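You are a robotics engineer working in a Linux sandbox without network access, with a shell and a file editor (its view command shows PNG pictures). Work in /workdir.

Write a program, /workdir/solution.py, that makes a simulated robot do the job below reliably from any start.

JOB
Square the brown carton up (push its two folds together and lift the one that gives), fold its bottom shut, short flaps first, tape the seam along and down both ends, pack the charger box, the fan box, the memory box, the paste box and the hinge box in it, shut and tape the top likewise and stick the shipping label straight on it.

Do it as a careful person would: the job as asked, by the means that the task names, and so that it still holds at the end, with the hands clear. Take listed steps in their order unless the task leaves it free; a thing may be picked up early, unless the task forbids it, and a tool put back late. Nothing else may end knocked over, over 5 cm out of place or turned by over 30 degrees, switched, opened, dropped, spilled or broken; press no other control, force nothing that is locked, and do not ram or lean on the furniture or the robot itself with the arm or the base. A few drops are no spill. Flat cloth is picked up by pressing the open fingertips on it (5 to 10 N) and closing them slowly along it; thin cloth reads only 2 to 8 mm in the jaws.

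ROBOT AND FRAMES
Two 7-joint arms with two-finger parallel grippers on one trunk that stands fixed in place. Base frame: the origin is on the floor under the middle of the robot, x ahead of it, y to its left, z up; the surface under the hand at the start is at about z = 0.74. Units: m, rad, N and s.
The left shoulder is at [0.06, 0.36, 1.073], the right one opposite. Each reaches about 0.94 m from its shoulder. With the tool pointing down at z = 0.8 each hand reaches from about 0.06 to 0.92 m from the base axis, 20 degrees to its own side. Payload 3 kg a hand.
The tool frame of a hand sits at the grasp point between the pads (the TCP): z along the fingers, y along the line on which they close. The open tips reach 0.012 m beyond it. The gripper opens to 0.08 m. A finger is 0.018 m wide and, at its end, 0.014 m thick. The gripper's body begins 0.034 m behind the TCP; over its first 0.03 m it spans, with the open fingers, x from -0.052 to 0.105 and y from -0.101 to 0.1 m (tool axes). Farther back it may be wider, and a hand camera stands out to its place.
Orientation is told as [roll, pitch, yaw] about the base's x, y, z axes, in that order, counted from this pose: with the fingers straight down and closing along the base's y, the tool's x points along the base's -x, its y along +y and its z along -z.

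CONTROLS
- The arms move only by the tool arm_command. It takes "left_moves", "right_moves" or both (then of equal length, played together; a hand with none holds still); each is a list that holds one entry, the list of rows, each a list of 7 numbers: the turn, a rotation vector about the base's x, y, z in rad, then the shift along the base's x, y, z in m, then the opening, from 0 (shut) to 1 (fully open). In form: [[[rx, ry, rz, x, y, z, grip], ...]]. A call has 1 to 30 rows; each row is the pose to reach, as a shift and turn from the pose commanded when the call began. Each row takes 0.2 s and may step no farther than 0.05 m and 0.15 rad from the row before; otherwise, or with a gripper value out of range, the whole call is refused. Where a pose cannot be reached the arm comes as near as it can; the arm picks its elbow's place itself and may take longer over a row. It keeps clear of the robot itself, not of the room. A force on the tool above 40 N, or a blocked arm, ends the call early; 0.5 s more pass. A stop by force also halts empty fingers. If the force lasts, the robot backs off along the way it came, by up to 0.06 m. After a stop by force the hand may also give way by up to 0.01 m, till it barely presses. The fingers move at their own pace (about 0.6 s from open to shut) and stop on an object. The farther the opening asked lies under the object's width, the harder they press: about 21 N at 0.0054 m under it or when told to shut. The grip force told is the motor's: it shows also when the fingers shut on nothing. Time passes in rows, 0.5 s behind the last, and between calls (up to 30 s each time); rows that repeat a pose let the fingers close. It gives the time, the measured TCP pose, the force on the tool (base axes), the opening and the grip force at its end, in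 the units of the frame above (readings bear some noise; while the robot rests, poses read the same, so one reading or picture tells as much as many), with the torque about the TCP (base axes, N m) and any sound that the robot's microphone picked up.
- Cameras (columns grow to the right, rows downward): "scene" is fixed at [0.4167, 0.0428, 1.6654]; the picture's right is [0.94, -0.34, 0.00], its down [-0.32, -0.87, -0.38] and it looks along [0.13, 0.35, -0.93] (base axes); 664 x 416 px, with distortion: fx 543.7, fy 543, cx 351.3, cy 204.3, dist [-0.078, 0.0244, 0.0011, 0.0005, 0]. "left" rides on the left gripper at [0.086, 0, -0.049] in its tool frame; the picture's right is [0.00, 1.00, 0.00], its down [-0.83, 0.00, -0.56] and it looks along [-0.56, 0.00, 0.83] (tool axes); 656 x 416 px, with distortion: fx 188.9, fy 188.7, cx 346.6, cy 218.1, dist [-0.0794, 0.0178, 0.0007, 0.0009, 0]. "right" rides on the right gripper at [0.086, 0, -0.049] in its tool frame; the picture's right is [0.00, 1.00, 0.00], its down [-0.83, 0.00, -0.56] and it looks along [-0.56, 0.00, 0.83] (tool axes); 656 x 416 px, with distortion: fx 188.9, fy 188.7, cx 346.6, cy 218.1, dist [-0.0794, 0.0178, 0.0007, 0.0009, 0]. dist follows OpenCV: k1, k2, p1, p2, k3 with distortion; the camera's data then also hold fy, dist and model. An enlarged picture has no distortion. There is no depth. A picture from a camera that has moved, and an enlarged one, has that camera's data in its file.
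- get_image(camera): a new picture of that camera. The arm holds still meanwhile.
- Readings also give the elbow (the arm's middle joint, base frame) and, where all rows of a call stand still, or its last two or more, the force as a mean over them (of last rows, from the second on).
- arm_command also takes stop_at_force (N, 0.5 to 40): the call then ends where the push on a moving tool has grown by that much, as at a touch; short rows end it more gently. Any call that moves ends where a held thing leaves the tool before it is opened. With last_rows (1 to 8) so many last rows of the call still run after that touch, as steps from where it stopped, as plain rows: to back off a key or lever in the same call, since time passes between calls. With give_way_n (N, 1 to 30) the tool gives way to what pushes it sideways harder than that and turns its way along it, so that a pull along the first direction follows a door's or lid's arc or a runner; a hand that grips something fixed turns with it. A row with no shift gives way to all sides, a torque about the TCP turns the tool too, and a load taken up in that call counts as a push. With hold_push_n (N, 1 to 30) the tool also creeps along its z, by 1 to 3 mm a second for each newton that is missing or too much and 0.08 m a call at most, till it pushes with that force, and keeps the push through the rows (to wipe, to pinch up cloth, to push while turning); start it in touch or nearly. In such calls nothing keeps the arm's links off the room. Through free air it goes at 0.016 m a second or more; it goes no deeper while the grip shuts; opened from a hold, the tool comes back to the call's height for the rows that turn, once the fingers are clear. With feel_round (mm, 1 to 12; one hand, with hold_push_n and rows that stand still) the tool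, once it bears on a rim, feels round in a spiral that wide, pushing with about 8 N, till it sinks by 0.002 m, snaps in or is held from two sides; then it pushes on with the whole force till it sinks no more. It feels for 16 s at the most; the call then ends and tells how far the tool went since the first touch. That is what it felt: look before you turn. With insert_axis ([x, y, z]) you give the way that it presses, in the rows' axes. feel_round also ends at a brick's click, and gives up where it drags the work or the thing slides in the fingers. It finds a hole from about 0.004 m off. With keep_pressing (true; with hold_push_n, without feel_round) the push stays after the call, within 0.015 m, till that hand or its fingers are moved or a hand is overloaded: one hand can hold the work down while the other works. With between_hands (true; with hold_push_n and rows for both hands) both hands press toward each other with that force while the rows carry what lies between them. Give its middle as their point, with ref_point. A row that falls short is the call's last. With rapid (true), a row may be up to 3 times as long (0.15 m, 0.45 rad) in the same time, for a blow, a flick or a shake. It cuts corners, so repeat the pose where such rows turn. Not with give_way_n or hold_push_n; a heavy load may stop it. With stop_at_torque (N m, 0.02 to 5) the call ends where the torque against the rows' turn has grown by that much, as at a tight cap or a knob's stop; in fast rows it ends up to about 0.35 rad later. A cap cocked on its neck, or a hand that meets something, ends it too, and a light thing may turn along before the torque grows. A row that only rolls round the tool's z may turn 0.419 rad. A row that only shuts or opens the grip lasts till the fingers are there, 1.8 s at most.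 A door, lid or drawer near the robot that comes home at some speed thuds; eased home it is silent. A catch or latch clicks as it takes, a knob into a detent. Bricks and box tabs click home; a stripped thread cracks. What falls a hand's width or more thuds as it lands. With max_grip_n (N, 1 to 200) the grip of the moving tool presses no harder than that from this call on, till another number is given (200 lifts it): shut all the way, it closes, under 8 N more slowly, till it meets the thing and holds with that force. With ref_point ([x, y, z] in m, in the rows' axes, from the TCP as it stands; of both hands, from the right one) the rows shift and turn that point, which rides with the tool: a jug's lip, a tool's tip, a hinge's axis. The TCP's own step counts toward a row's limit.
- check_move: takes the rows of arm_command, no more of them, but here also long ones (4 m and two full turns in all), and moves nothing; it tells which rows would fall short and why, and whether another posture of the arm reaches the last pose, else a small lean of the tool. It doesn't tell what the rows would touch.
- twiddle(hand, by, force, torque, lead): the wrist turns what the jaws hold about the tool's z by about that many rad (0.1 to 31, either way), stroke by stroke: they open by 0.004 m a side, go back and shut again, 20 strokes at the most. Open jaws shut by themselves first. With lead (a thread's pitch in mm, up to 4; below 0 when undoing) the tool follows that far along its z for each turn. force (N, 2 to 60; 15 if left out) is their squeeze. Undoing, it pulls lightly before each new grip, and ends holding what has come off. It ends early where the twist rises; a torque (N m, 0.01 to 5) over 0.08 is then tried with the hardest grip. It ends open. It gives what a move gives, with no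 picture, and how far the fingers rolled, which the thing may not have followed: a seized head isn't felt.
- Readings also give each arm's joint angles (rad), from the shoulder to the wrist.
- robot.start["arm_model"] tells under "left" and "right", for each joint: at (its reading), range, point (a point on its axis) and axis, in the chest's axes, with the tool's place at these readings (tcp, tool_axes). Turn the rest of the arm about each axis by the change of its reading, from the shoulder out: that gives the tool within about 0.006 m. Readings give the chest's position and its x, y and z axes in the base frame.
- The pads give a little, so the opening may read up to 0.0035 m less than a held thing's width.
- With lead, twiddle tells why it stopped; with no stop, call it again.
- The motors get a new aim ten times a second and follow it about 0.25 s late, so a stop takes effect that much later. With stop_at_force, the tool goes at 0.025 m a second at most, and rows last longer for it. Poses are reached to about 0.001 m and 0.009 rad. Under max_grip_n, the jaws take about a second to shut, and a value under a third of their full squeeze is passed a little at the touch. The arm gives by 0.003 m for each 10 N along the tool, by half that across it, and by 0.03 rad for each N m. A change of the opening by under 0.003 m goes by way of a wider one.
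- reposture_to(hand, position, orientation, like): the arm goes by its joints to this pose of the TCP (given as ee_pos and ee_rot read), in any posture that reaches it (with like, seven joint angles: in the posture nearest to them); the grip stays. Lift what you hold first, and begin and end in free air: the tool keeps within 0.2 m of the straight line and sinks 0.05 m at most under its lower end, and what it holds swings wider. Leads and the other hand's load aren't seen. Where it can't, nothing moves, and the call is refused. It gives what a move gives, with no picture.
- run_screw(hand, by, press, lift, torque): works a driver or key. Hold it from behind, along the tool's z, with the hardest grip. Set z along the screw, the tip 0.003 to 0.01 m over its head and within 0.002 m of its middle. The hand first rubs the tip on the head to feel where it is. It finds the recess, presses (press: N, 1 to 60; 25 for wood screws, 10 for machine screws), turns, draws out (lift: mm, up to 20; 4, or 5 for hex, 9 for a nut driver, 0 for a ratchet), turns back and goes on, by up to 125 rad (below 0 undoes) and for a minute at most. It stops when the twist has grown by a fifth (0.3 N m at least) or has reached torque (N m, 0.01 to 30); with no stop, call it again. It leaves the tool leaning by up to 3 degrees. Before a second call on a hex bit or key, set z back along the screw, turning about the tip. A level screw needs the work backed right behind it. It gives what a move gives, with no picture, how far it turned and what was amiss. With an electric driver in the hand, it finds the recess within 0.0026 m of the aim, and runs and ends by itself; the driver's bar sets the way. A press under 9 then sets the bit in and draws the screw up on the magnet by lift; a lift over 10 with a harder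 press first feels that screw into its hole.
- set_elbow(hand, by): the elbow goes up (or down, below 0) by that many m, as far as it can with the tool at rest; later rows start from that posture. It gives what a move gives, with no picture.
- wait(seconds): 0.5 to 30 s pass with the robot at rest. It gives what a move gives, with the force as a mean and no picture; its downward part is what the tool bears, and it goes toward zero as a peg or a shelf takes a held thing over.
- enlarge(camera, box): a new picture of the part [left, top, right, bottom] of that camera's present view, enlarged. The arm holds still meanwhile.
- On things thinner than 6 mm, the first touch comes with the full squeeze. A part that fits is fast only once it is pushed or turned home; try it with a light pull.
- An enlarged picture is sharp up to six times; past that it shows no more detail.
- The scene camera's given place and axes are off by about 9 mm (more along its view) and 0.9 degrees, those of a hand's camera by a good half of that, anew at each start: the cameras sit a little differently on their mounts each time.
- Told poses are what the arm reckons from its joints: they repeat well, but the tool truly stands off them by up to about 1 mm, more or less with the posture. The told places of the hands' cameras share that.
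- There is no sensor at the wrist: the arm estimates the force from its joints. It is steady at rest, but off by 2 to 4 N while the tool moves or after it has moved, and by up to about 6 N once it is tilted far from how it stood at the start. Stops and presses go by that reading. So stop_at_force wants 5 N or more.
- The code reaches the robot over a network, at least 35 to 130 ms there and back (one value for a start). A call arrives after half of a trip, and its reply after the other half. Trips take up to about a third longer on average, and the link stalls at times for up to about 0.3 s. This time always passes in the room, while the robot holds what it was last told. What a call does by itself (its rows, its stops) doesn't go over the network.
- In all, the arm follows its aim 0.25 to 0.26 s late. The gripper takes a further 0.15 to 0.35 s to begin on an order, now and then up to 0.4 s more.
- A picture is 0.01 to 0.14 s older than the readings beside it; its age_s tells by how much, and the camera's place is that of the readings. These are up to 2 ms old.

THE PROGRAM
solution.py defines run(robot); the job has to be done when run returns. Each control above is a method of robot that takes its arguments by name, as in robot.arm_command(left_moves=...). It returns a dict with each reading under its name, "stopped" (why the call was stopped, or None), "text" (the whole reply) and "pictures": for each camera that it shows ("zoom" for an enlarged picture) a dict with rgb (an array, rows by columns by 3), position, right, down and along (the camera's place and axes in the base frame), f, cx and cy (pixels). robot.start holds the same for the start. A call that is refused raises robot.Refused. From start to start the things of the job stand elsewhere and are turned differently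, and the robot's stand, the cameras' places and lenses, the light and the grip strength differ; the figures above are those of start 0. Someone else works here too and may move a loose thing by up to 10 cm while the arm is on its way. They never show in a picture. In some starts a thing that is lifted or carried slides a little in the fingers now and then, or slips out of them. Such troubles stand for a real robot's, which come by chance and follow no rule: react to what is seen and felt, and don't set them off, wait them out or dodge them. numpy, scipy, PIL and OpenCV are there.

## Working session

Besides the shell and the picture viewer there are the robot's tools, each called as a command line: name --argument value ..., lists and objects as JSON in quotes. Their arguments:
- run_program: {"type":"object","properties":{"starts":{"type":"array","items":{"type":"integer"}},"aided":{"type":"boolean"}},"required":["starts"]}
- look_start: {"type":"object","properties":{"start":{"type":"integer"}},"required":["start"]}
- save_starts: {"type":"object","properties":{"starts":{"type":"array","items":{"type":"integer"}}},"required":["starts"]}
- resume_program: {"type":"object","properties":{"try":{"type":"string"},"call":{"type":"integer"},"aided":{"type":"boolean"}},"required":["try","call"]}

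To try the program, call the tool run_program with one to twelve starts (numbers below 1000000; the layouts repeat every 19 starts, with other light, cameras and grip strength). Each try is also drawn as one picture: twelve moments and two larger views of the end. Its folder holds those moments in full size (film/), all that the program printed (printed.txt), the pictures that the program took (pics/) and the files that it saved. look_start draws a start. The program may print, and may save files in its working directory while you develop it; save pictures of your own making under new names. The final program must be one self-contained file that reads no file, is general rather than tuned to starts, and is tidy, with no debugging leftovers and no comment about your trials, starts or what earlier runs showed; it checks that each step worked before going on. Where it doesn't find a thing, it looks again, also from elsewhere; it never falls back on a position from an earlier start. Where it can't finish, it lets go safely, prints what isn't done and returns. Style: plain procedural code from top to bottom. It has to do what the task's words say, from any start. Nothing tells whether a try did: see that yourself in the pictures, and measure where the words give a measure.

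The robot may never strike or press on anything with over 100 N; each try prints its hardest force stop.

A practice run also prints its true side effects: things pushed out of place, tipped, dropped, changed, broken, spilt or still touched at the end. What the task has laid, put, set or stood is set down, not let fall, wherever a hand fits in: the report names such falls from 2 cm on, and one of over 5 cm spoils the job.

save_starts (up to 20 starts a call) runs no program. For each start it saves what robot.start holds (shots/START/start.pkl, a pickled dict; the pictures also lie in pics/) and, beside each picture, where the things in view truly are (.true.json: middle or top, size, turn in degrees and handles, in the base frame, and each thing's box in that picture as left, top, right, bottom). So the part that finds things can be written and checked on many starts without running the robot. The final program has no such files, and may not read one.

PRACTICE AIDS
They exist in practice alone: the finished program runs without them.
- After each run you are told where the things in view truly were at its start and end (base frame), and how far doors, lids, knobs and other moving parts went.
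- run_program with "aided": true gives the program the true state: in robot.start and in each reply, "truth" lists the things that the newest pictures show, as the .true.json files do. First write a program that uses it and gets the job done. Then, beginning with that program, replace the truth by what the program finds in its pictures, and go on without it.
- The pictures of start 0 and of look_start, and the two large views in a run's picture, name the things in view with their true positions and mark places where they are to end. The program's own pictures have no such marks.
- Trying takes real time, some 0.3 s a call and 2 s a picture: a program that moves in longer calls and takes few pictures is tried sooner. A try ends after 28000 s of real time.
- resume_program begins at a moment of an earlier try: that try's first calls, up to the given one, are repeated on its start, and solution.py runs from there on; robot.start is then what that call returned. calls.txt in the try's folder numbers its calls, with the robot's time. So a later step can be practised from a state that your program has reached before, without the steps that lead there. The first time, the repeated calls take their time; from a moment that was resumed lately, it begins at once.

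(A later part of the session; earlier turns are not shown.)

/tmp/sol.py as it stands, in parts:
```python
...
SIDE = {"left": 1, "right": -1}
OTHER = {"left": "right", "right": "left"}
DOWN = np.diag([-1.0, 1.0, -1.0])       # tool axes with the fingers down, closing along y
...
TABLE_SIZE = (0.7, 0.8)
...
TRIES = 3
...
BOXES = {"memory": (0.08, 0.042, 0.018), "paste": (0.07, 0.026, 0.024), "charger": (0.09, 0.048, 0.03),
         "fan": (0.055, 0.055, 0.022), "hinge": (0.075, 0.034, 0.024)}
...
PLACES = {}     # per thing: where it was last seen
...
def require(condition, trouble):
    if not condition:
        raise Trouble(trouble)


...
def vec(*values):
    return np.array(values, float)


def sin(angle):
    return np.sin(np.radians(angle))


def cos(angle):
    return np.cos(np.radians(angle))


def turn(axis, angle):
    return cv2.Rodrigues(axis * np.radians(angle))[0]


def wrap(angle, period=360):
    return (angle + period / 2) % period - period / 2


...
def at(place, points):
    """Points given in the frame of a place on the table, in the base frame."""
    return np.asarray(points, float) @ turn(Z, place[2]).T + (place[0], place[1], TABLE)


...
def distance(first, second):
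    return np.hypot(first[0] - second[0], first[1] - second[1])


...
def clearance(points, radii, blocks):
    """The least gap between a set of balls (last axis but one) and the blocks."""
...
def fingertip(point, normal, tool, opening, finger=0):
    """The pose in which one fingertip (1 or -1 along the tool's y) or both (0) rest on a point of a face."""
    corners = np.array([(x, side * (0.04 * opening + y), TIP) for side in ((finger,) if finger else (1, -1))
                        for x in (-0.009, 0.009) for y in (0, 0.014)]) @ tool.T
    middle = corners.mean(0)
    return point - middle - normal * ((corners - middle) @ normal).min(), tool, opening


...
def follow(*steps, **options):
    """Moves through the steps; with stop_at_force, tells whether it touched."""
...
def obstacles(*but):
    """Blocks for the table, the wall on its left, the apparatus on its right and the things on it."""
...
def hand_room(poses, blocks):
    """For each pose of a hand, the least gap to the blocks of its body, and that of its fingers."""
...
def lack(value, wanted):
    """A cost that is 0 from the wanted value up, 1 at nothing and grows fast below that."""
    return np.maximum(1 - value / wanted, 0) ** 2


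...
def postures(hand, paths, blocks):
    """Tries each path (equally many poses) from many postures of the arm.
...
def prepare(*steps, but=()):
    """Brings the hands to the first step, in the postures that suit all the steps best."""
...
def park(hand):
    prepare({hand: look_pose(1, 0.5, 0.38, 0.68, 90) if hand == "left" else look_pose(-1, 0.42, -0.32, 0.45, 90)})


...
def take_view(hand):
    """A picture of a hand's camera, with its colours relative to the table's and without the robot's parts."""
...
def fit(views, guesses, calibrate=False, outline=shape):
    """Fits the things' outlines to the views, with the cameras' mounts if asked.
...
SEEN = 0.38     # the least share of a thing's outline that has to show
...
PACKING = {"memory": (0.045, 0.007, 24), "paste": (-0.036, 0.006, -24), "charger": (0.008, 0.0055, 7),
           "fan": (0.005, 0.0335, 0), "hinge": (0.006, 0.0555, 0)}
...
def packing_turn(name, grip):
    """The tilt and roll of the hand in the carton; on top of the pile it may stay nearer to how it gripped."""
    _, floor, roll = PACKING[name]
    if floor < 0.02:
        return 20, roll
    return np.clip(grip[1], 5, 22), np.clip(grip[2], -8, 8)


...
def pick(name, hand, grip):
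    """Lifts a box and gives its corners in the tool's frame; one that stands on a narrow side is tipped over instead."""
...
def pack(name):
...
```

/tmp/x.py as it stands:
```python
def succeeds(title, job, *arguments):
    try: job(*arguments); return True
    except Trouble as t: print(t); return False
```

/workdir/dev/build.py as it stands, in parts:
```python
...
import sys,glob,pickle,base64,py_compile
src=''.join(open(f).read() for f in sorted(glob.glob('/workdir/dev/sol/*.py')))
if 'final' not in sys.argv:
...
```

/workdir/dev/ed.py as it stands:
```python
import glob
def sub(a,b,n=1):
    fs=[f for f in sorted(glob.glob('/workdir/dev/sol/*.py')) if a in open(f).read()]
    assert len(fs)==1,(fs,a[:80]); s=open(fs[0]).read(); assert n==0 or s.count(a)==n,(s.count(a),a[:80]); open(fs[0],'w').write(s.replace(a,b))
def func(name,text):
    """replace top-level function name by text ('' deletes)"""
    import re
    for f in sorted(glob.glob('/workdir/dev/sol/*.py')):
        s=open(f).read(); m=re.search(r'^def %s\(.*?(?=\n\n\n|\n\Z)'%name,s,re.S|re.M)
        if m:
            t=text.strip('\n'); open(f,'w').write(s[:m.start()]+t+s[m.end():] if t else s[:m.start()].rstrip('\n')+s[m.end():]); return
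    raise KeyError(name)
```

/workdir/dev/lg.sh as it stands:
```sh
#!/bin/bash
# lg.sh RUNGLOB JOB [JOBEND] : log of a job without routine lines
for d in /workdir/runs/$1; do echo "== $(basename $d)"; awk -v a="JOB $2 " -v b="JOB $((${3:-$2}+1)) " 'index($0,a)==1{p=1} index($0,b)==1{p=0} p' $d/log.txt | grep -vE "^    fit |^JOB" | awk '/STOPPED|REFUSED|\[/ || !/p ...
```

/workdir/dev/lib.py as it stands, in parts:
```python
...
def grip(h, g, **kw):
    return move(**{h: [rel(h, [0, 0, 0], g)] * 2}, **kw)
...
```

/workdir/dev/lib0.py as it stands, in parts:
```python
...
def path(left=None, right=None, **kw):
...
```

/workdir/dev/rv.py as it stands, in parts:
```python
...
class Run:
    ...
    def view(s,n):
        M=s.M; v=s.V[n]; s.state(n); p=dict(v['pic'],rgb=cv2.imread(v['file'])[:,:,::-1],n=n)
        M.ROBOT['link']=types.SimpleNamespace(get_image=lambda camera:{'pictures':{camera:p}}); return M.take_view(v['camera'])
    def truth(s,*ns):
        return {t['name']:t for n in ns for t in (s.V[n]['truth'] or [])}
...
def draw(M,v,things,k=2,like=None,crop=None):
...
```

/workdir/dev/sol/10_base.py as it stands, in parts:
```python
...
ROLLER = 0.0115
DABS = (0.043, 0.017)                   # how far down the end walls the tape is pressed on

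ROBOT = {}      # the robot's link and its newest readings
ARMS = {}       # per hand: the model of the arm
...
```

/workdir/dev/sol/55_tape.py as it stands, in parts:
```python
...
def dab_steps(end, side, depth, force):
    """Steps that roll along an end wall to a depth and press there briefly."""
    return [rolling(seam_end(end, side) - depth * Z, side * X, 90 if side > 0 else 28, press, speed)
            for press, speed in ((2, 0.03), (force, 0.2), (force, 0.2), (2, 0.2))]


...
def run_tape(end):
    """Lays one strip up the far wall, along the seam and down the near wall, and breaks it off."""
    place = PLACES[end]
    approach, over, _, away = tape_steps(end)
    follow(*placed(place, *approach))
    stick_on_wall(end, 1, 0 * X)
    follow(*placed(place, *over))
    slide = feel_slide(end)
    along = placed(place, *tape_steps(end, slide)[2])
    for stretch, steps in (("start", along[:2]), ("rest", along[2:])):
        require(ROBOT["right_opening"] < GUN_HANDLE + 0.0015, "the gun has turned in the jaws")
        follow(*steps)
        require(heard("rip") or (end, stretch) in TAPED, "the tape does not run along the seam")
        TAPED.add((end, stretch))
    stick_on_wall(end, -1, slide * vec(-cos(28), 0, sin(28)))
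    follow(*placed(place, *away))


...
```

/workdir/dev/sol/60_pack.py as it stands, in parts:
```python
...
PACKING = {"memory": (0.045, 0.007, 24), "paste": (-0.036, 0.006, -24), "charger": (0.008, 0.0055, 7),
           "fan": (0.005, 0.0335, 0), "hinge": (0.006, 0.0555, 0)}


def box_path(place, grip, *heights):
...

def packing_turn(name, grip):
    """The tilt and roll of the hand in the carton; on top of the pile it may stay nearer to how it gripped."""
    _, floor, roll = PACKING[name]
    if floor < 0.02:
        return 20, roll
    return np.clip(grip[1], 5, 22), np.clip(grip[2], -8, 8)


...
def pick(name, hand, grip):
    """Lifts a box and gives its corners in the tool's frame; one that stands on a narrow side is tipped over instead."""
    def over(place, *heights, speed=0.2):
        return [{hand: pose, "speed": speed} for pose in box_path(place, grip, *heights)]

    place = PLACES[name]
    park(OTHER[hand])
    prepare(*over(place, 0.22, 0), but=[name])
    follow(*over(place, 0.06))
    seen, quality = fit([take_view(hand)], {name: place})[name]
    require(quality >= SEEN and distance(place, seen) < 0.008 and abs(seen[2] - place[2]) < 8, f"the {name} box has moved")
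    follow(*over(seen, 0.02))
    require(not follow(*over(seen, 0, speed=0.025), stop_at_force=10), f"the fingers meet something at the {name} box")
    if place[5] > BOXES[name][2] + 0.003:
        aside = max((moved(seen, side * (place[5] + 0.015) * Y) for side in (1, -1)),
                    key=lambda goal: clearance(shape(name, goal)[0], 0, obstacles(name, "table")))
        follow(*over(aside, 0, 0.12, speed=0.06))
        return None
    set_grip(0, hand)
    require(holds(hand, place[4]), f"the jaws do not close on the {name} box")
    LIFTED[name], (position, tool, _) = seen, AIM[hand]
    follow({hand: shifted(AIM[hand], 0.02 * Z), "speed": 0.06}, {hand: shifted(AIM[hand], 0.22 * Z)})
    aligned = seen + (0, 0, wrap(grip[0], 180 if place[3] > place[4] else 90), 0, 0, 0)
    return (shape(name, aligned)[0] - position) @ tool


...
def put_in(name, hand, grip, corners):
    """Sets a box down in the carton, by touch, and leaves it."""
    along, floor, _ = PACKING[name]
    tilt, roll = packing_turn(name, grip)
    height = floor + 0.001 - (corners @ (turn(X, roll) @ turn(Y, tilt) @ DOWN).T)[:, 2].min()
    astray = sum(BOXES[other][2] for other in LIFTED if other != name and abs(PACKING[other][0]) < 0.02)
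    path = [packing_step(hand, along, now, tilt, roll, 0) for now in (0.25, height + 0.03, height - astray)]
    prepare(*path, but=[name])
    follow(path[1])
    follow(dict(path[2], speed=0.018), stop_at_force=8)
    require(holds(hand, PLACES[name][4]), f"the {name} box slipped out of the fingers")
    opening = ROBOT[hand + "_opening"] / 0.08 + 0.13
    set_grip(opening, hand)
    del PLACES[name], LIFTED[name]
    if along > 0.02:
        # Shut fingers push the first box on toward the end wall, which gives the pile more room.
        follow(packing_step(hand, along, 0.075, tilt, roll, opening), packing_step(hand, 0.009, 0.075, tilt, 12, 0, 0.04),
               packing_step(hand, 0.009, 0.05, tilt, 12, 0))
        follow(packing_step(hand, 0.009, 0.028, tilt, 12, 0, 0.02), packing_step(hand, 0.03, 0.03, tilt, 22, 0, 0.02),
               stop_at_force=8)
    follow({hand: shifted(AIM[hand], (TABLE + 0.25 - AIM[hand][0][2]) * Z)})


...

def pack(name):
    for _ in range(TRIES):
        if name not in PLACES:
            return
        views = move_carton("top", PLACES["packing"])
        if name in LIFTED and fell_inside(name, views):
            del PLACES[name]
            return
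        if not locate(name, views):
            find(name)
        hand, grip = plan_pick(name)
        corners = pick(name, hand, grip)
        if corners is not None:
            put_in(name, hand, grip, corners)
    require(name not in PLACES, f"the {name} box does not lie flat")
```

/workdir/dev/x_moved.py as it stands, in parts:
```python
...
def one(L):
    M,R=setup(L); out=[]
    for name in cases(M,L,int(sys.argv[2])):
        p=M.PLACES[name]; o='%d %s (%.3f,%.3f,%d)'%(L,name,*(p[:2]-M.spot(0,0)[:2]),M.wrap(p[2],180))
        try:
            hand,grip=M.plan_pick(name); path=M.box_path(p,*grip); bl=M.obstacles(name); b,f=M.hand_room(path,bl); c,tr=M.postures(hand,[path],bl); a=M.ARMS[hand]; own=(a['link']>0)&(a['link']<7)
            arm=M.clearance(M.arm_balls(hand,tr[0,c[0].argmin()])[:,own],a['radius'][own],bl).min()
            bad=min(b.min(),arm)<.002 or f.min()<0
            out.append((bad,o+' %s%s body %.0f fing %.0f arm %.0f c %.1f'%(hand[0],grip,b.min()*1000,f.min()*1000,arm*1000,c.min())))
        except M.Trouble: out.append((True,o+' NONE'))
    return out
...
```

```bash
cd /workdir && cat > /tmp/e.py <<'E'
import sys; sys.path.insert(0,'/workdir/dev')
from ed import *
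sub("90 if side > 0 else 28, press","DAB_LEAN[side], press")
sub("slide * vec(-cos(28), 0, sin(28))","-slide * turn(Y, DAB_LEAN[-1])[:, 0]")
sub('''the tape is pressed on
''','''the tape is pressed on
DAB_LEAN = {1: 90, -1: 18}              # the handle's slope at the far and the near wall
''')
E
python3 /tmp/e.py; python3 dev/build.py resume=050_start21:3 last=3 peek=stick_on_wall rows=30 size=.5 extra=/tmp/x.py; W=200 dev/lg.sh 050_start21 7 | grep -v "park\|let_go" | cut -c1-190
```

```text
resume /workdir/runs/050_start21 call 76 t 232.5 ['75 232.5 s arm_command', '76 232.6 s get_image', '77 234.6 s reposture_to']
1728 lines
== 050_start21
    locate True top (0.4347,0.1029,89.6,-0.5,-47.7,-48.3,-40.7,-40.6) ERR(1,1) 0.6 btf=-42 ftf=-42 ltf=-48 lw=89 rtf=-48 rw=89 
    locate True charger (0.7207,0.4570,0.3) ERR(-1,-2) 0.3  
    plan_pick ['left', (330, 44, 20)] 
#317 t718 rp pick:7<pack:11 l q(0.1,0.9,-0.0,1.0,-0.6,1.9,-0.3) dq0.03
#319 t721 mv pick:8 |l e(0,0,1) F(2,-1,-2) o76.0
#321 t722 mv pick:11 |l F(2,-1,0) o76.0
#322 t724 mv pick:12 |l F(2,0,0) o76.0
#323 t726 mv pick:18 |l e(0,0,2) F(3,-1,2) o51.5
#324 t727 mv pick:21 |l e(1,-1,-208) F(3,-1,-1) o0.0 STOPPED stopped in row 3 (left hand): the held thing left the tool; the commanded pose is now the measured one
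TROUBLE follow<follow<pick stopped in row 3 (left hand): the held thing left the tool; the commanded pose is now the measured one
    locate True top (0.4349,0.1030,89.5,-0.5,-47.4,-48.4,-41.7,-40.1) ERR(1,1) 0.5 btf=-42 ftf=-42 ltf=-48 lw=89 rtf=-48 rw=89 
    locate True charger (0.7290,0.4857,160.3) ERR(-2,-2) -0.7  
    locate True charger (0.7290,0.4857,160.3) ERR(-2,-2) -0.7  
    plan_pick ['left', (150, 44, 20)] 
#340 t749 rp pick:7<pack:11 l q(0.0,0.7,0.0,1.3,-0.8,1.5,-0.5) dq0.01
#342 t752 mv pick:8 |l e(0,0,1) F(2,-1,0) o76.0
#344 t753 mv pick:11 |l e(0,-1,0) F(2,0,0) o76.0
#345 t755 mv pick:12 |l F(2,-1,1) o76.0
#346 t757 mv pick:18 |l e(2,-6,11) F(-6,-9,22) o0.0
TROUBLE require<pick the jaws do not close on the charger box
    locate True top (0.4344,0.1029,89.6,-0.5,-47.5,-47.8,-40.9,-40.5) ERR(0,1) 0.6 btf=-42 ftf=-42 ltf=-48 lw=89 rtf=-48 rw=89 
    locate True charger (0.7549,0.5010,141.1) ERR(-2,-2) -0.9  
    locate True charger (0.7549,0.5010,141.0) ERR(-2,-2) -1.0  
    plan_pick ['left', (150, 44, 20)] 
#362 t779 rp pick:7<pack:11 l q(-0.1,0.6,0.1,1.5,-1.0,1.3,-0.6) dq0.01
#364 t782 mv pick:8 |l F(0,0,0) o76.0
#366 t783 mv pick:11 |l F(0,0,0) o76.0
#367 t784 mv pick:12 |l e(0,-1,0) F(0,0,1) o76.2
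#368 t786 mv pick:18 |l e(2,-1,10) F(-4,-3,18) o0.0
TROUBLE require<pick the jaws do not close on the charger box
    locate True top (0.4343,0.1028,89.5,-0.5,-47.3,-48.3,-40.2,-40.7) ERR(0,1) 0.5 btf=-42 ftf=-42 ltf=-48 lw=89 rtf=-48 rw=89 
    locate True charger (0.7848,0.4957,106.2) ERR(-9,-4) 1.2  
    locate True charger (0.7848,0.4957,106.1) ERR(-9,-4) 1.1  
    plan_pick ['left', (195, 44, 20)] 
#384 t809 rp pick:7<pack:11 l q(0.0,0.8,-0.0,1.1,-0.8,1.5,-0.7) dq0.02
#386 t812 mv pick:8 |l e(0,-1,0) F(2,0,0) o47.8
TROUBLE require<pick the charger box has moved
    locate True top (0.4347,0.1027,89.6,-0.5,-47.5,-48.3,-41.1,-40.1) ERR(1,1) 0.6 btf=-42 ftf=-42 ltf=-48 lw=89 rtf=-48 rw=89 
    locate True charger (0.7850,0.4956,106.0) ERR(-9,-4) 1.0  
    locate True charger (0.7850,0.4956,106.0) ERR(-9,-4) 1.0  
    plan_pick ['left', (195, 44, 20)] 
#403 t834 rp pick:7<pack:11 l q(0.0,0.8,-0.0,1.1,-0.8,1.5,-0.7) dq0.03
#405 t837 mv pick:8 |l e(0,0,1) F(1,0,1) o47.8
TROUBLE require<pick the charger box has moved
    locate True top (0.4349,0.1027,89.6,-0.4,-47.8,-48.1,-41.6,-40.2) ERR(1,1) 0.6 btf=-42 ftf=-42 ltf=-48 lw=89 rtf=-48 rw=89 
    locate True charger (0.7852,0.4960,105.8) ERR(-9,-4) 0.8  
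    locate True charger (0.7852,0.4960,105.9) ERR(-9,-4) 0.9  
    plan_pick ['left', (195, 44, 20)] 
#422 t859 rp pick:7<pack:11 l q(0.0,0.8,-0.0,1.1,-0.8,1.5,-0.7) dq0.03
#424 t862 mv pick:8 |l e(0,-1,-1) F(1,-1,1) o47.8
TROUBLE require<pick the charger box has moved
    END 7 ltf=-48
RETURNED job 7
```

resume_program --try "050_start21" --call 76 --aided true

```text
start 21: the program ran to its end; ended at 257 s after 16 calls; force stops 0; side effects: none; picture: runs/052_start21/film.png
truly, at the start (base frame, m): charger box middle [0.722, 0.459, 0.755], turned 0.0 degrees; brown carton inside top [0.498, 0.205, 0.818], turned -106.0 degrees; fan box middle [0.756, 0.161, 0.751], turned -39.0 degrees; memory box middle [0.677, 0.375, 0.749], turned 98.0 degrees; paste box middle [0.766, 0.035, 0.752], turned -91.0 degrees; hinge box middle [0.678, -0.002, 0.752], turned -13.0 degrees; shipping label middle [0.487, 0.436, 0.815], turned -115.0 degrees; red tape gun middle [0.552, -0.161, 0.769], turned 10.0 degrees; brown carton back wall middle [0.494, 0.05, 0.751], turned to 178.0 degrees (shut 90.0, open 0.0); brown carton back top flap middle [0.574, 0.026, 0.751], turned to 0.0 degrees (shut 90.0, open 0.0); brown carton right bottom flap middle [0.407, 0.039, 0.744], turned to -0.0 degrees (shut 90.0, open 0.0); brown carton back bottom flap middle [0.413, 0.074, 0.751], turned to 0.0 degrees (shut 90.0, open 0.0); label feeder middle [0.51, 0.424, 0.777], turned -115.0 degrees; brown carton left bottom flap middle [0.47, 0.25, 0.748], turned to 0.0 degrees (shut 90.0, open 0.0); brown carton front bottom flap middle [0.456, 0.217, 0.742], turned to 0.0 degrees (shut 90.0, open 0.0); red plug middle [0.578, -0.311, 0.745], turned -90.0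 degrees
truly, at the end (base frame, m): brown carton middle [0.454, 0.18, 0.861], turned -165.0 degrees; charger box middle [0.722, 0.459, 0.755], turned 0.0 degrees; fan box middle [0.756, 0.161, 0.751], turned -39.0 degrees; memory box middle [0.677, 0.375, 0.749], turned 98.0 degrees; paste box middle [0.766, 0.035, 0.752], turned -91.0 degrees; hinge box middle [0.678, -0.002, 0.752], turned -13.0 degrees; shipping label middle [0.487, 0.436, 0.815], turned -115.0 degrees; red tape gun middle [0.548, -0.161, 0.769], turned 8.0 degrees; brown carton front bottom flap middle [0.462, 0.151, 0.93], turned to 53.0 degrees (shut 90.0, open 0.0); brown carton right bottom flap middle [0.402, 0.086, 0.901], turned to 93.1 degrees (shut 90.0, open 0.0); brown carton back bottom flap middle [0.484, 0.061, 0.93], turned to 53.0 degrees (shut 90.0, open 0.0); red plug middle [0.578, -0.311, 0.745], turned -90.0 degrees; brown carton left bottom flap middle [0.544, 0.125, 0.905], turned to 87.7 degrees (shut 90.0, open 0.0); red lead middle [0.469, -0.343, 0.743]; brown carton right wall middle [0.365, 0.077, 0.861], turned to 89.2 degrees (shut 90.0, open 0.0); brown carton back wall middle [0.492, 0.031, 0.861], turned to 90.8 degrees (shut 90.0, open 0.0)
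truly, parts that move: brown carton back wall turns from 90 (shut) to 0 (open) degrees: 178 at the start, 90.8 to 178 on the way, 90.8 at the end; brown carton back top flap turns from 90 (shut) to 0 (open) degrees: 0 at the start, 0 to 1.6 on the way, 1.6 at the end; brown carton right bottom flap turns from 90 (shut) to 0 (open) degrees: -0 at the start, -0 to 93.1 on the way, 93.1 at the end; brown carton back bottom flap turns from 90 (shut) to 0 (open) degrees: 0 at the start, 0 to 53 on the way, 53 at the end; brown carton left bottom flap turns from 90 (shut) to 0 (open) degrees: 0 at the start, 0 to 87.7 on the way, 87.7 at the end; brown carton front bottom flap turns from 90 (shut) to 0 (open) degrees: 0 at the start, 0 to 53 on the way, 53 at the end; brown carton right wall turns from 90 (shut) to 0 (open) degrees: 89.2 at the start, 89.2 to 89.2 on the way, 89.2 at the end; brown carton left wall turns from 90 (shut) to 0 (open) degrees: 89.2 at the start, 89.2 to 89.2 on the way, 89.2 at the end
stopped in row 8 (right hand): the held thing left the tool; the commanded pose is now the measured one
Not done: taping the bottom, turning the carton over, packing the memory box, packing the paste box, packing the charger box, packing the fan box, packing the hinge box, folding the top, taping the top, sticking the label on, pressing the label down.
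```

```bash
cd /workdir && python3 dev/build.py resume=050_start21:3 last=3 peek=stick_on_wall rows=30 size=.5; for a in "24 5" "24 8" "20 6" "27 6"; do set -- $a; W=200 dev/lg.sh 050_start$1 $2 | grep -v "park\|let_go\|True top\|pick:8\|pick:11\|TROUBLE" | sed 's/STOPPED.*/STOP/' | cut -c1-130; done; grep -h plan_pick runs/050*/log.txt runs/047*/log.txt | sed 's/(cpu.*//' | tr -d " '[]" | sed 's/plan_pick//' | sort | uniq -c | sort -rn | awk '{printf "%s×%s ",$1,$2}'
```

```text
resume /workdir/runs/050_start21 call 76 t 232.5 ['75 232.5 s arm_command', '76 232.6 s get_image', '77 234.6 s reposture_to']
1725 lines
== 050_start24
    locate True memory (0.5530,0.2357,94.6) ERR(2,2) -0.4  
    plan_pick ['left', (330, 44, 0)] 
#171 t419 rp pick:7<pack:11 l q(0.0,0.2,0.0,2.1,0.7,1.3,0.8) dq0.02
#176 t424 mv pick:12 |l e(0,0,5) F(0,-1,3) o70.0 STOP
    locate True memory (0.5535,0.2356,95.5) ERR(3,2) 0.5  
    plan_pick ['left', (330, 44, 0)] 
#192 t446 rp pick:7<pack:11 l q(0.0,0.2,0.0,2.1,0.7,1.3,0.8) dq0.03
#197 t450 mv pick:12 |l e(0,0,5) F(0,-2,1) o70.0 STOP
    locate True memory (0.5538,0.2356,95.4) ERR(3,2) 0.4  
    plan_pick ['left', (330, 44, 0)] 
#213 t472 rp pick:7<pack:11 l q(0.0,0.2,0.0,2.1,0.7,1.3,0.8) dq0.03
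#218 t478 mv pick:12 |l e(0,0,5) F(1,-1,3) o70.0 STOP
    locate True memory (0.5536,0.2357,95.7) ERR(3,2) 0.7  
    plan_pick ['left', (330, 44, 0)] 
#234 t500 rp pick:7<pack:11 l q(0.0,0.2,0.0,2.1,0.7,1.3,0.8) dq0.03
#239 t505 mv pick:12 |l e(0,0,5) F(1,-2,1) o70.0 STOP
    locate True memory (0.5536,0.2356,95.9) ERR(3,2) 0.9  
    plan_pick ['left', (330, 44, 0)] 
#255 t527 rp pick:7<pack:11 l q(0.0,0.2,0.0,2.1,0.7,1.3,0.8) dq0.03
#260 t532 mv pick:12 |l F(1,-1,0) o70.0
#261 t534 mv pick:18 |l F(1,-1,0) o40.3
#262 t535 mv pick:21 |l F(1,-1,-1) o40.3
#263 t537 rp put_in:7<pack:13 l q(0.5,-0.2,0.1,2.5,-0.1,1.4,0.7) dq0.03
#265 t540 mv put_in:8 |l F(0,0,-1) o40.3
#266 t542 mv put_in:9 |l e(1,0,0) F(0,0,0) o40.3
#267 t543 mv put_in:12 |l F(1,0,0) o50.4
#268 t545 mv put_in:16 |l F(0,0,-2) o0.0
#269 t548 mv put_in:18 |l F(2,-2,0) o0.0
#270 t550 mv put_in:20 |l F(1,0,-2) o0.0
    END 5 bbf=90 btf=-40 bw=91 fbf=90 ftf=-42 lbf=90 ltf=-48 lw=89 rbf=90 rtf=-48 rw=89
== 050_start24
    locate True fan (0.6278,0.3035,81.3) ERR(2,2) 0.3  
    plan_pick ['left', (270, 8, 0)] 
#323 t627 rp pick:7<pack:11 l q(0.1,0.2,0.0,2.0,-0.0,1.1,-0.0) dq0.01
#328 t632 mv pick:12 |l F(1,0,0) o66.8
#329 t634 mv pick:18 |l F(1,0,-1) o0.0
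    locate True fan (0.5574,0.3071,76.5) ERR(2,1) -0.5  
    plan_pick ['left', (270, 8, 0)] 
#345 t654 rp pick:7<pack:11 l q(0.1,0.0,0.0,2.2,-0.0,1.0,-0.1) dq0.03
#350 t659 mv pick:12 |l F(1,0,-1) o66.8
#351 t661 mv pick:18 |l F(1,0,-1) o54.2
#352 t662 mv pick:21 |l e(-1,0,-1) F(0,-1,-2) o54.2
#353 t664 rp put_in:7<pack:13 l q(0.5,-0.4,0.0,2.7,0.1,1.0,0.5) dq0.01
#355 t666 mv put_in:8 |l e(0,1,0) F(1,-1,-2) o54.2
#356 t669 mv put_in:9 |l e(0,0,2) F(2,1,5) o54.2
#357 t671 mv put_in:12 |l e(0,0,2) F(2,0,-1) o65.2
#358 t672 mv put_in:20 |l F(0,-1,-2) o65.2
    END 8 bbf=90 btf=-40 bw=91 fbf=90 ftf=-42 lbf=90 ltf=-48 lw=89 rbf=90 rtf=-48 rw=89
== 050_start20
    locate True paste (0.6594,0.0302,90.6) ERR(0,1) 2.6  
    plan_pick ['left', (225, 8, 0)] 
#194 t464 rp pick:7<pack:11 l q(0.5,0.6,-0.0,1.4,-0.0,1.3,-0.2) dq0.00
#199 t469 mv pick:12 |l e(0,0,7) F(0,0,0) o61.8 STOP
    locate True paste (0.6589,0.0297,91.5) ERR(1,1) 2.5  
    plan_pick ['left', (210, 20, 0)] 
#215 t490 rp pick:7<pack:11 l q(0.6,0.7,0.0,1.2,-0.2,1.6,-0.5) dq0.02
#220 t495 mv pick:12 |l F(1,0,0) o50.7
#221 t496 mv pick:18 |l e(0,0,1) F(1,0,0) o24.8
#222 t498 mv pick:21 |l e(0,0,-1) F(-2,-1,-2) o24.8
#223 t501 rp put_in:7<pack:13 l q(0.5,-0.0,0.0,2.3,0.6,1.1,0.1) dq0.02
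#225 t503 mv put_in:8 |l F(-1,0,0) o24.8
#226 t506 mv put_in:9 |l e(0,-1,0) F(1,-1,2) o24.8
#227 t507 mv put_in:12 |l F(0,-1,2) o35.2
#228 t509 mv put_in:20 |l F(-1,0,1) o34.8
    END 6 bbf=90 btf=-42 bw=90 fbf=90 ftf=-42 lbf=90 ltf=-48 lw=90 rbf=90 rtf=-48 rw=90
== 050_start27
    locate True paste (0.7122,0.0334,184.9) ERR(1,0) 1.9  
    plan_pick ['left', (45, 8, 0)] 
#194 t453 rp pick:7<pack:11 l q(0.7,0.6,-0.3,1.4,0.0,1.1,-1.8) dq0.05
#199 t458 mv pick:12 |l e(0,0,11) F(0,1,2) o61.6 STOP
    locate True paste (0.7123,0.0341,7.6) ERR(1,0) 2.6  
    plan_pick ['left', (225, 8, 0)] 
#215 t480 rp pick:7<pack:11 l q(0.6,0.6,-0.2,1.4,-0.0,1.1,-1.7) dq0.00
#220 t485 mv pick:12 |l F(1,1,1) o61.7
#221 t487 mv pick:18 |l F(0,1,0) o24.7
#222 t489 mv pick:21 |l e(0,0,-1) F(-1,0,0) o24.7
#223 t492 rp put_in:7<pack:13 l q(0.5,-0.1,-0.0,2.4,0.6,1.1,0.0) dq0.04
#225 t495 mv put_in:8 |l e(-1,0,0) F(-1,0,-1) o24.7
#226 t497 mv put_in:9 |l F(-2,0,0) o24.7
#227 t498 mv put_in:12 |l F(-2,0,0) o34.7
#228 t500 mv put_in:20 |l F(-2,0,-1) o34.7
    END 6 bbf=90 btf=-42 bw=90 fbf=90 ftf=-42 lbf=90 ltf=-48 rbf=90 rtf=-48 rw=90
15×left,(180,8,0) 11×left,(270,8,0) 6×left,(0,8,0) 5×left,(330,44,0) 3×left,(195,44,20) 3×left,(180,44,0) 2×left,(225,8,0) 2×left,(225,-4,0) 2×left,(210,20,0) 2×left,(195,8,0) 2×left,(165,8,0) 2×left,(150,8,0) 2×left,(150,44,20) 1×right,(210,20,-10) 1×right,(180,8,0) 1×right,(0,8,0) 1×left,(45,8,0) 1×left,(330,44,20) 1×left,(330,32,0) 1×left,(225,44,0) 1×left,(210,8,0) 1×left,(210,32,0) 1×left,(210,-4,0) 1×left,(180,-4,0) 1×left,(150,-4,-10) 1×left,(135,8,0) 1×left,(0,-4,0) 
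```

resume_program --try "050_start21" --call 76 --aided true

```text
start 21: the program ran to its end; ended at 328 s after 47 calls; force stops 0; side effects: none; picture: runs/053_start21/film.png
truly, at the start (base frame, m): charger box middle [0.722, 0.459, 0.755], turned 0.0 degrees; brown carton inside top [0.498, 0.205, 0.818], turned -106.0 degrees; fan box middle [0.756, 0.161, 0.751], turned -39.0 degrees; memory box middle [0.677, 0.375, 0.749], turned 98.0 degrees; paste box middle [0.766, 0.035, 0.752], turned -91.0 degrees; hinge box middle [0.678, -0.002, 0.752], turned -13.0 degrees; shipping label middle [0.487, 0.436, 0.815], turned -115.0 degrees; red tape gun middle [0.552, -0.161, 0.769], turned 10.0 degrees; brown carton back wall middle [0.494, 0.05, 0.751], turned to 178.0 degrees (shut 90.0, open 0.0); brown carton back top flap middle [0.574, 0.026, 0.751], turned to 0.0 degrees (shut 90.0, open 0.0); brown carton right bottom flap middle [0.407, 0.039, 0.744], turned to -0.0 degrees (shut 90.0, open 0.0); brown carton back bottom flap middle [0.413, 0.074, 0.751], turned to 0.0 degrees (shut 90.0, open 0.0); label feeder middle [0.51, 0.424, 0.777], turned -115.0 degrees; brown carton left bottom flap middle [0.47, 0.25, 0.748], turned to 0.0 degrees (shut 90.0, open 0.0); brown carton front bottom flap middle [0.456, 0.217, 0.742], turned to 0.0 degrees (shut 90.0, open 0.0); red plug middle [0.578, -0.311, 0.745], turned -90.0 degrees
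truly, at the end (base frame, m): brown carton middle [0.454, 0.18, 0.861], turned -165.0 degrees; charger box middle [0.722, 0.459, 0.755], turned 0.0 degrees; brown carton inside top [0.474, 0.106, 0.901], turned -165.0 degrees; fan box middle [0.756, 0.161, 0.751], turned -39.0 degrees; memory box middle [0.677, 0.375, 0.749], turned 98.0 degrees; paste box middle [0.766, 0.035, 0.752], turned -91.0 degrees; hinge box middle [0.678, -0.002, 0.752], turned -13.0 degrees; shipping label middle [0.487, 0.436, 0.815], turned -115.0 degrees; brown carton front bottom flap middle [0.464, 0.143, 0.907], turned to 90.3 degrees (shut 90.0, open 0.0); brown carton back bottom flap middle [0.482, 0.068, 0.907], turned to 90.3 degrees (shut 90.0, open 0.0); brown carton left bottom flap middle [0.544, 0.126, 0.903], turned to 90.0 degrees (shut 90.0, open 0.0); brown carton back wall middle [0.492, 0.031, 0.861], turned to 90.9 degrees (shut 90.0, open 0.0); brown carton right bottom flap middle [0.402, 0.086, 0.901], turned to 93.1 degrees (shut 90.0, open 0.0); brown carton left wall middle [0.581, 0.135, 0.861], turned to 89.1 degrees (shut 90.0, open 0.0); brown carton right wall middle [0.365, 0.076, 0.861], turned to 89.1 degrees (shut 90.0, open 0.0); brown carton front top flap middle [0.454, 0.18, 0.778], turned to 0.7 degrees (shut 90.0, open 0.0)
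truly, parts that move: brown carton back wall turns from 90 (shut) to 0 (open) degrees: 178 at the start, 90.8 to 178 on the way, 90.9 at the end; brown carton back top flap turns from 90 (shut) to 0 (open) degrees: 0 at the start, 0 to 1.6 on the way, 1.2 at the end; brown carton right bottom flap turns from 90 (shut) to 0 (open) degrees: -0 at the start, -0 to 93.1 on the way, 93.1 at the end; brown carton back bottom flap turns from 90 (shut) to 0 (open) degrees: 0 at the start, 0 to 90.4 on the way, 90.3 at the end; brown carton left bottom flap turns from 90 (shut) to 0 (open) degrees: 0 at the start, 0 to 90.4 on the way, 90 at the end; brown carton front bottom flap turns from 90 (shut) to 0 (open) degrees: 0 at the start, 0 to 90.3 on the way, 90.3 at the end; brown carton right wall turns from 90 (shut) to 0 (open) degrees: 89.2 at the start, 89.1 to 89.2 on the way, 89.1 at the end; brown carton left wall turns from 90 (shut) to 0 (open) degrees: 89.2 at the start, 89.1 to 89.2 on the way, 89.1 at the end
```

```bash
cd /workdir; W=190 dev/lg.sh 053_start21 3 | grep -E "feel|run_tape:15|stick_on|take_gun:(9|12)|peek|REF|STOP" | sed -e 's/bbf.*//' -e 's/|l [^|]*|/|/' | cut -c1-150; python3 - <<'E'
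import sys; sys.path.insert(0,'dev')
from rv import *
ims=[]
for pat,name,n0,n1 in (('050_start20','paste',197,201),('050_start27','paste',197,201),('050_start24','memory',174,178)):
    R=Run(pat); M=R.M
    f=[x for x in R.D['finds'] if x['views']==[n0]][0]; t=R.truth(n0)[name+' box']; print(f['guesses'],f['result'],t['centre'],t['yaw'])
    true=M.vec(*t['centre'][:2],t['yaw'],*M.BOXES[name])
    for n in (n0,n1): ims.append(draw(M,R.view(n),[(name,f['result'][name][0]),(name,true)],k=2,crop=(480,400)))
cv2.imwrite('v/a.png',np.vstack([np.hstack(ims[::2]),np.hstack(ims[1::2])]))
E
```

```text
#90 t254 mv take_gun:9 |r F(-1,0,2) o22.1
#91 t257 mv take_gun:12 |r F(-1,0,-4) o22.1
#96 t270 mv stick_on_wall:6 |r F(1,-2,-2) o22.1 [heard: rip] T(-0.1,-0.2,-0.4) g22
       peek inside(474,106,901) -165.0 gun in tool (-37,18,16) h(50,0,-15) 
#98 t273 mv stick_on_wall:6 |r F(1,-1,-3) o22.1 [heard: rip] T(-0.0,-0.2,-0.3) g22
       peek inside(474,106,901) -165.0 gun in tool (-38,18,16) h(49,0,-15) 
#101 t277 mv feel_slide:5 |r e(0,0,5) F(0,-1,10) o22.1 [heard: rip]
#106 t298 mv stick_on_wall:6 |r F(-1,-1,-2) o22.1 [heard: rip] T(-0.4,0.5,-0.3) g22
       peek inside(474,106,901) -165.0 gun in tool (-38,17,16) h(50,1,-13) 
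#108 t300 mv stick_on_wall:6 |r F(-1,-1,-2) o22.2 [heard: rip] T(-0.3,0.5,-0.3) g21
       peek inside(474,106,901) -165.0 gun in tool (-40,16,16) h(50,1,-14) 
#110 t304 mv run_tape:15 |r F(-1,-2,-4) o22.1 [heard: snap]
#115 t316 mv lay_gun:6 |r e(0,0,19) F(-2,-1,-1) o22.1 STOPPED stopped in row 13 (right hand): the force on the tool changed by as much as was asked; t
STOPPED AS ASKED
{'paste': array([ 0.659,  0.03 , 90.571,  0.07 ,  0.026,  0.024])} {'paste': (array([ 0.657,  0.03 , 88.982,  0.07 ,  0.026,  0.024]), np.float64(0.6440677966101694))} [0.659, 0.029, 0.752] -92.0
{'paste': array([  0.712,   0.033, 184.882,   0.07 ,   0.026,   0.024])} {'paste': (array([  0.71 ,   0.029, 183.477,   0.07 ,   0.026,   0.024]), np.float64(0.7))} [0.711, 0.033, 0.752] 3.0
{'memory': array([ 0.553,  0.236, 94.626,  0.08 ,  0.042,  0.018])} {'memory': (array([ 0.552,  0.234, 95.887,  0.08 ,  0.042,  0.018]), np.float64(1.0))} [0.551, 0.234, 0.749] -85.0
```

View /workdir/v/a.png

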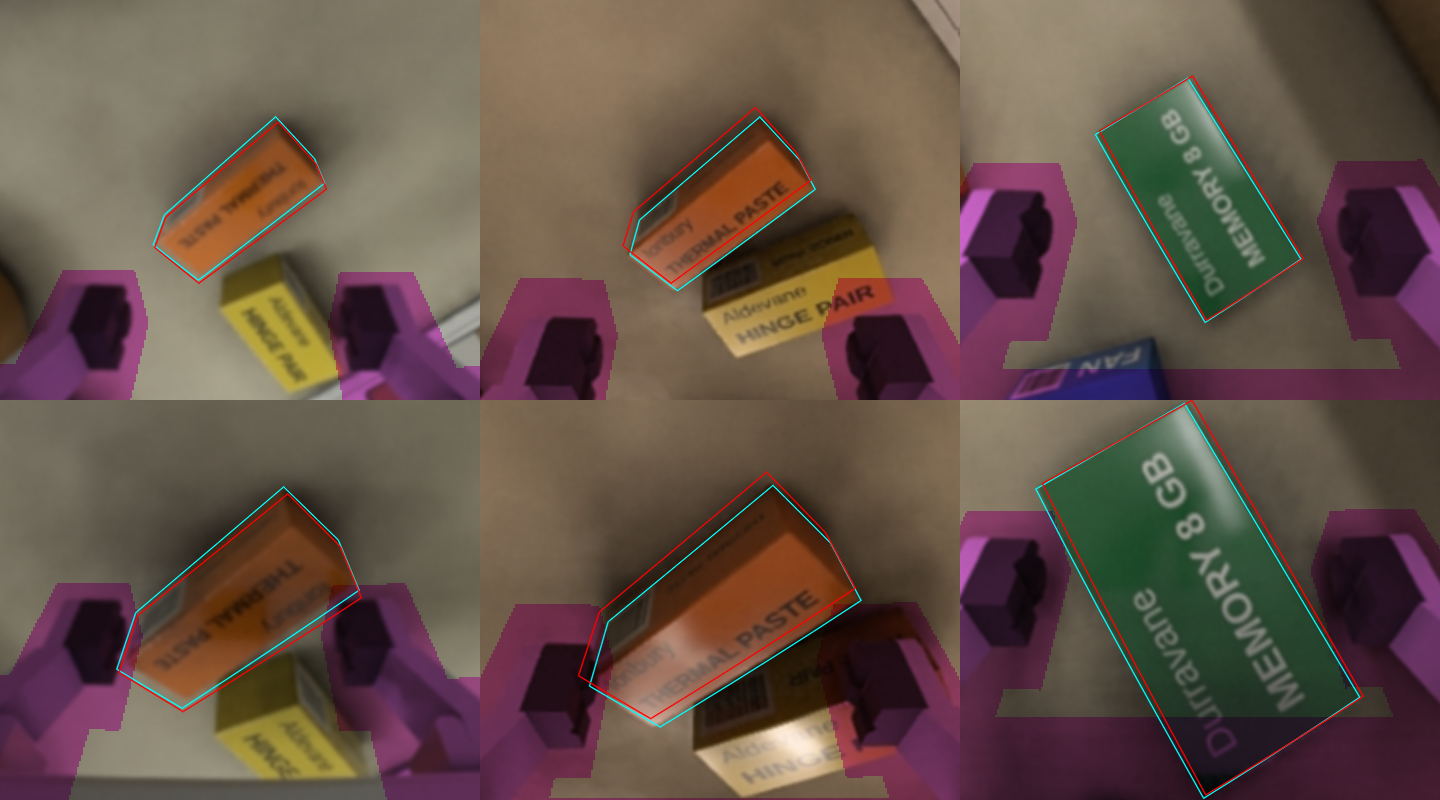

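```bash
cd /workdir && cat dev/x_moved.py; cp -r dev/sol /tmp/sol_053; cat > /tmp/e.py <<'E'
import sys; sys.path.insert(0,'/workdir/dev')
from ed import *
func('box_path','''
def askew(place, yaw):
    """How far a hand that is turned from a box's length by yaw is off square with the box."""
    return wrap(yaw, 180 if place[3] > place[4] else 90)


def box_path(place, grip, *heights):
    """Poses at heights over the grip on a box; a grip is the hand's yaw from the box's length, its tilt and its play."""
    yaw, tilt, play = grip
    opening = ((place[4] + 0.018 * abs(sin(askew(place, yaw)))) / cos(askew(place, yaw)) + play) / 0.08
    tool = turn(Z, place[2] + yaw) @ turn(Y, tilt) @ DOWN
    return [(at(place, (0, 0, place[5] + 0.002 + height)), tool, opening) for height in heights]
''')
func('packing_turn','''
def packing_tilt(name, tilt):
    """The tilt of the hand in the carton; on top of the pile it may stay nearer to the tilt that it gripped with."""
    return 20 if PACKING[name][1] < 0.02 else np.clip(tilt, 5, 22)


def roomiest(name, paths, costs):
    """The best of some paths to a box, once room and reach are added to their costs: its cost, hand and number."""
    blocks, best = obstacles(name), (CRAMPED, "", 0)
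    rooms = np.array([hand_room(path, blocks) for path in paths]).min(2)
    costs = costs + 16 * lack(rooms, (0.02, 0.008)).sum(1)
    for few in np.array_split(np.argsort(costs), len(paths) // 16 + 1):
        if costs[few[0]] + 1 < best[0]:
            for hand in SIDE:
                reach = postures(hand, [paths[i][:-1:3] + paths[i][-1:] for i in few], blocks)[0].min(1)
                best = min(best, *[(costs[i] + cost / 2, hand, i) for i, cost in zip(few, reach)])
    return best
''')
func('plan_pick','''
def plan_pick(name, place):
    """The best way to pick a box up from a place: its cost, the hand and the grip."""
    grips = [grip for grip in itertools.product(range(0, 360, 15), (-16, -4, 8, 20, 32), (0.012, 0.022))
             if abs(askew(place, grip[0])) <= 30 and box_path(place, grip, 0)[0][2] <= 1
             and abs(grip[1] - packing_tilt(name, grip[1])) < 26]
    cost, hand, best = roomiest(name, [box_path(place, grip, *np.linspace(0.22, 0, 12)) for grip in grips], [
        0.02 * abs(askew(place, yaw)) + 0.02 * abs(tilt - 8) + 30 * (0.022 - play) for yaw, tilt, play in grips])
    return cost, hand, grips[best]


def free_place(name):
    """A place near by to which a box can slide, and where it is easy to pick up."""
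    place, blocks, options = PLACES[name], obstacles(name), []
    outline = [(x * place[3], y * place[4], 0.012) for x, y in itertools.product(np.linspace(-0.5, 0.5, 7), repeat=2)]
    for far, bearing in itertools.product((0.03, 0.06, 0.09, 0.13), range(0, 360, 30)):
        goal = place + (far * cos(bearing), far * sin(bearing), 0, 0, 0, 0)
        swept = np.vstack([at(now, outline) for now in np.linspace(place, goal, 7)[1:]])
        if np.all(np.abs(goal[:2] - PLACES["table"][:2]) < np.divide(TABLE_SIZE, 2) - 0.05):
            options.append((min(2 * lack(clearance(swept, 0, blocks), 0.004), CRAMPED) + 15 * far, tuple(goal)))
    best = (np.inf, tuple(place))
    for cost, goal in sorted(options):
        if cost + 0.5 < best[0]:
            best = min(best, (cost + plan_pick(name, vec(*goal))[0], goal))
    return vec(*best[1])


def drag_path(place, goal, tool):
    """Poses in which shut fingertips come down on a box, draw it to the goal and leave it."""
    def above(place, height):
        return fingertip(at(place, (0, 0, place[5] + height)) - np.clip(height, 0, 0.1) * tool[:, 2] * (1.3, 1.3, 0), Z, tool, 0)

    heights = (0.22, 0.16, 0.12, 0.08, 0.04, 0.01)
    return ([above(place, height) for height in heights] + [above(now, -0.0025) for now in np.linspace(place, goal, 4)]
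            + [above(goal, height) for height in heights[::-1]])


def drag_free(name):
    """Draws a box that is hemmed in to where it lies free."""
    place, goal = PLACES[name], free_place(name)
    turns = list(itertools.product(range(0, 360, 20), (-28, -14, 0, 14, 28, 42)))
    tools = [turn(Z, yaw) @ turn(Y, tilt) @ DOWN for yaw, tilt in turns]
    _, hand, best = roomiest(name, [drag_path(place, goal, tool) for tool in tools], [0.03 * abs(tilt) for _, tilt in turns])
    require(hand, f"no hand reaches the {name} box")
    speeds = [0.2] * 4 + [0.08] * 2 + [0.012] + [0.04] * 4 + [0.2] * 5
    steps = [{hand: pose, "speed": speed} for pose, speed in zip(drag_path(place, goal, tools[best]), speeds)]
    park(OTHER[hand])
    prepare(*steps, but=[name])
    follow(*steps[:4])
    look_closely(name, hand)
    follow(*steps[4:])
    PLACES[name] = goal


def look_closely(name, hand):
    """The place of a box as a hand near it sees it, provided that it still lies where it was."""
    place = PLACES[name]
    seen, quality = fit([take_view(hand)], {name: place})[name]
    require(quality >= SEEN and distance(place, seen) < 0.015 and abs(seen[2] - place[2]) < 10, f"the {name} box has moved")
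    return (place + seen) / 2 if distance(place, seen) < 0.006 else seen
''')
sub('''    seen, quality = fit([take_view(hand)], {name: place})[name]
    require(quality >= SEEN and distance(place, seen) < 0.008 and abs(seen[2] - place[2]) < 8, f"the {name} box has moved")
''','''    seen = look_closely(name, hand)
''')
sub("wrap(grip[0], 180 if place[3] > place[4] else 90), 0, 0, 0)","askew(place, grip[0]), 0, 0, 0)")
sub('''    along, floor, _ = PACKING[name]
    tilt, roll = packing_turn(name, grip)
''','''    (along, floor, roll), tilt = PACKING[name], packing_tilt(name, grip[1])
''')
sub('''        hand, grip = plan_pick(name)
        corners = pick(name, hand, grip)
''','''        cost, hand, grip = plan_pick(name, PLACES[name])
        if cost > ROOMY * (1 + attempt):
            drag_free(name)
            continue
        corners = pick(name, hand, grip)
''')
sub('''def pack(name):
    for _ in range(TRIES):''','''def pack(name):
    for attempt in range(TRIES + 1):''')
sub('''"hinge": (0.006, 0.0555, 0)}
''','''"hinge": (0.006, 0.0555, 0)}
ROOMY, CRAMPED = 3, 20      # costs of a hand's way to a box: the most that is good, and the most that is possible
''')
E
python3 /tmp/e.py
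```

```text
"""how well can moved boxes be picked? x_moved.py layouts n"""
import sys; sys.path.insert(0,'/workdir/dev')
import dry2, numpy as np, itertools, time
from multiprocessing import Pool
def setup(L):
    M=dry2.load(); R=dry2.Fake(M,L,False)
    M.ROBOT.update(R.start,link=R,sounds='')
    for h in M.SIDE: M.model_arm(h,R.start); M.AIM[h]=(*M.pose_now(h),1.)
    M.PLACES.update(dry2.truth_places(M,L)); del M.PLACES['flat']; M.take_view=lambda *a:None
    M.look(*M.LOOKS[0]); M.PLACES['top']=M.vec(*M.spot(.12 if L in(5,12,16) else .085,-.03,90),0,-48,-48,-43,-43)
    return M,R
def cases(M,L,n):
    P=dict(M.PLACES); rng=np.random.default_rng(L); names=list(M.PACKING)
    for k in range(n):
        i=k%5; name=names[i]; M.PLACES.clear(); M.PLACES.update({a:b for a,b in P.items() if a not in names[:i]})
        for _ in range(200):
            a=rng.uniform(0,360); p=P[name]+(*(rng.uniform(.05,.1)*M.vec(M.cos(a),M.sin(a))),rng.uniform(-15,15),0,0,0)
            g=np.linspace(-.5,.5,5); pts=M.at(p,[(x*p[3],y*p[4],z) for x in g for y in g for z in (.01,.06,.1,.15) ])
            hi=M.obstacles(name,'table','leaflet')
            if M.clearance(pts,0,hi)>.01 and M.clearance(pts[::4],0,M.obstacles(name,'table'))>.01 and abs(p[1]-M.PLACES['table'][1])<.37: break
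        M.PLACES[name]=p; yield name
def one(L):
    M,R=setup(L); out=[]
    for name in cases(M,L,int(sys.argv[2])):
        p=M.PLACES[name]; o='%d %s (%.3f,%.3f,%d)'%(L,name,*(p[:2]-M.spot(0,0)[:2]),M.wrap(p[2],180))
        try:
            hand,grip=M.plan_pick(name); path=M.box_path(p,*grip); bl=M.obstacles(name); b,f=M.hand_room(path,bl); c,tr=M.postures(hand,[path],bl); a=M.ARMS[hand]; own=(a['link']>0)&(a['link']<7)
            arm=M.clearance(M.arm_balls(hand,tr[0,c[0].argmin()])[:,own],a['radius'][own],bl).min()
            bad=min(b.min(),arm)<.002 or f.min()<0
            out.append((bad,o+' %s%s body %.0f fing %.0f arm %.0f c %.1f'%(hand[0],grip,b.min()*1000,f.min()*1000,arm*1000,c.min())))
        except M.Trouble: out.append((True,o+' NONE'))
    return out
if __name__=='__main__':
    with Pool(2) as P: r=sum(P.map(one,[int(x) for x in sys.argv[1].split(',')],1),[])
    print('\n'.join(o for b,o in r if b)); print(sum(b for b,o in r),'of',len(r))
```

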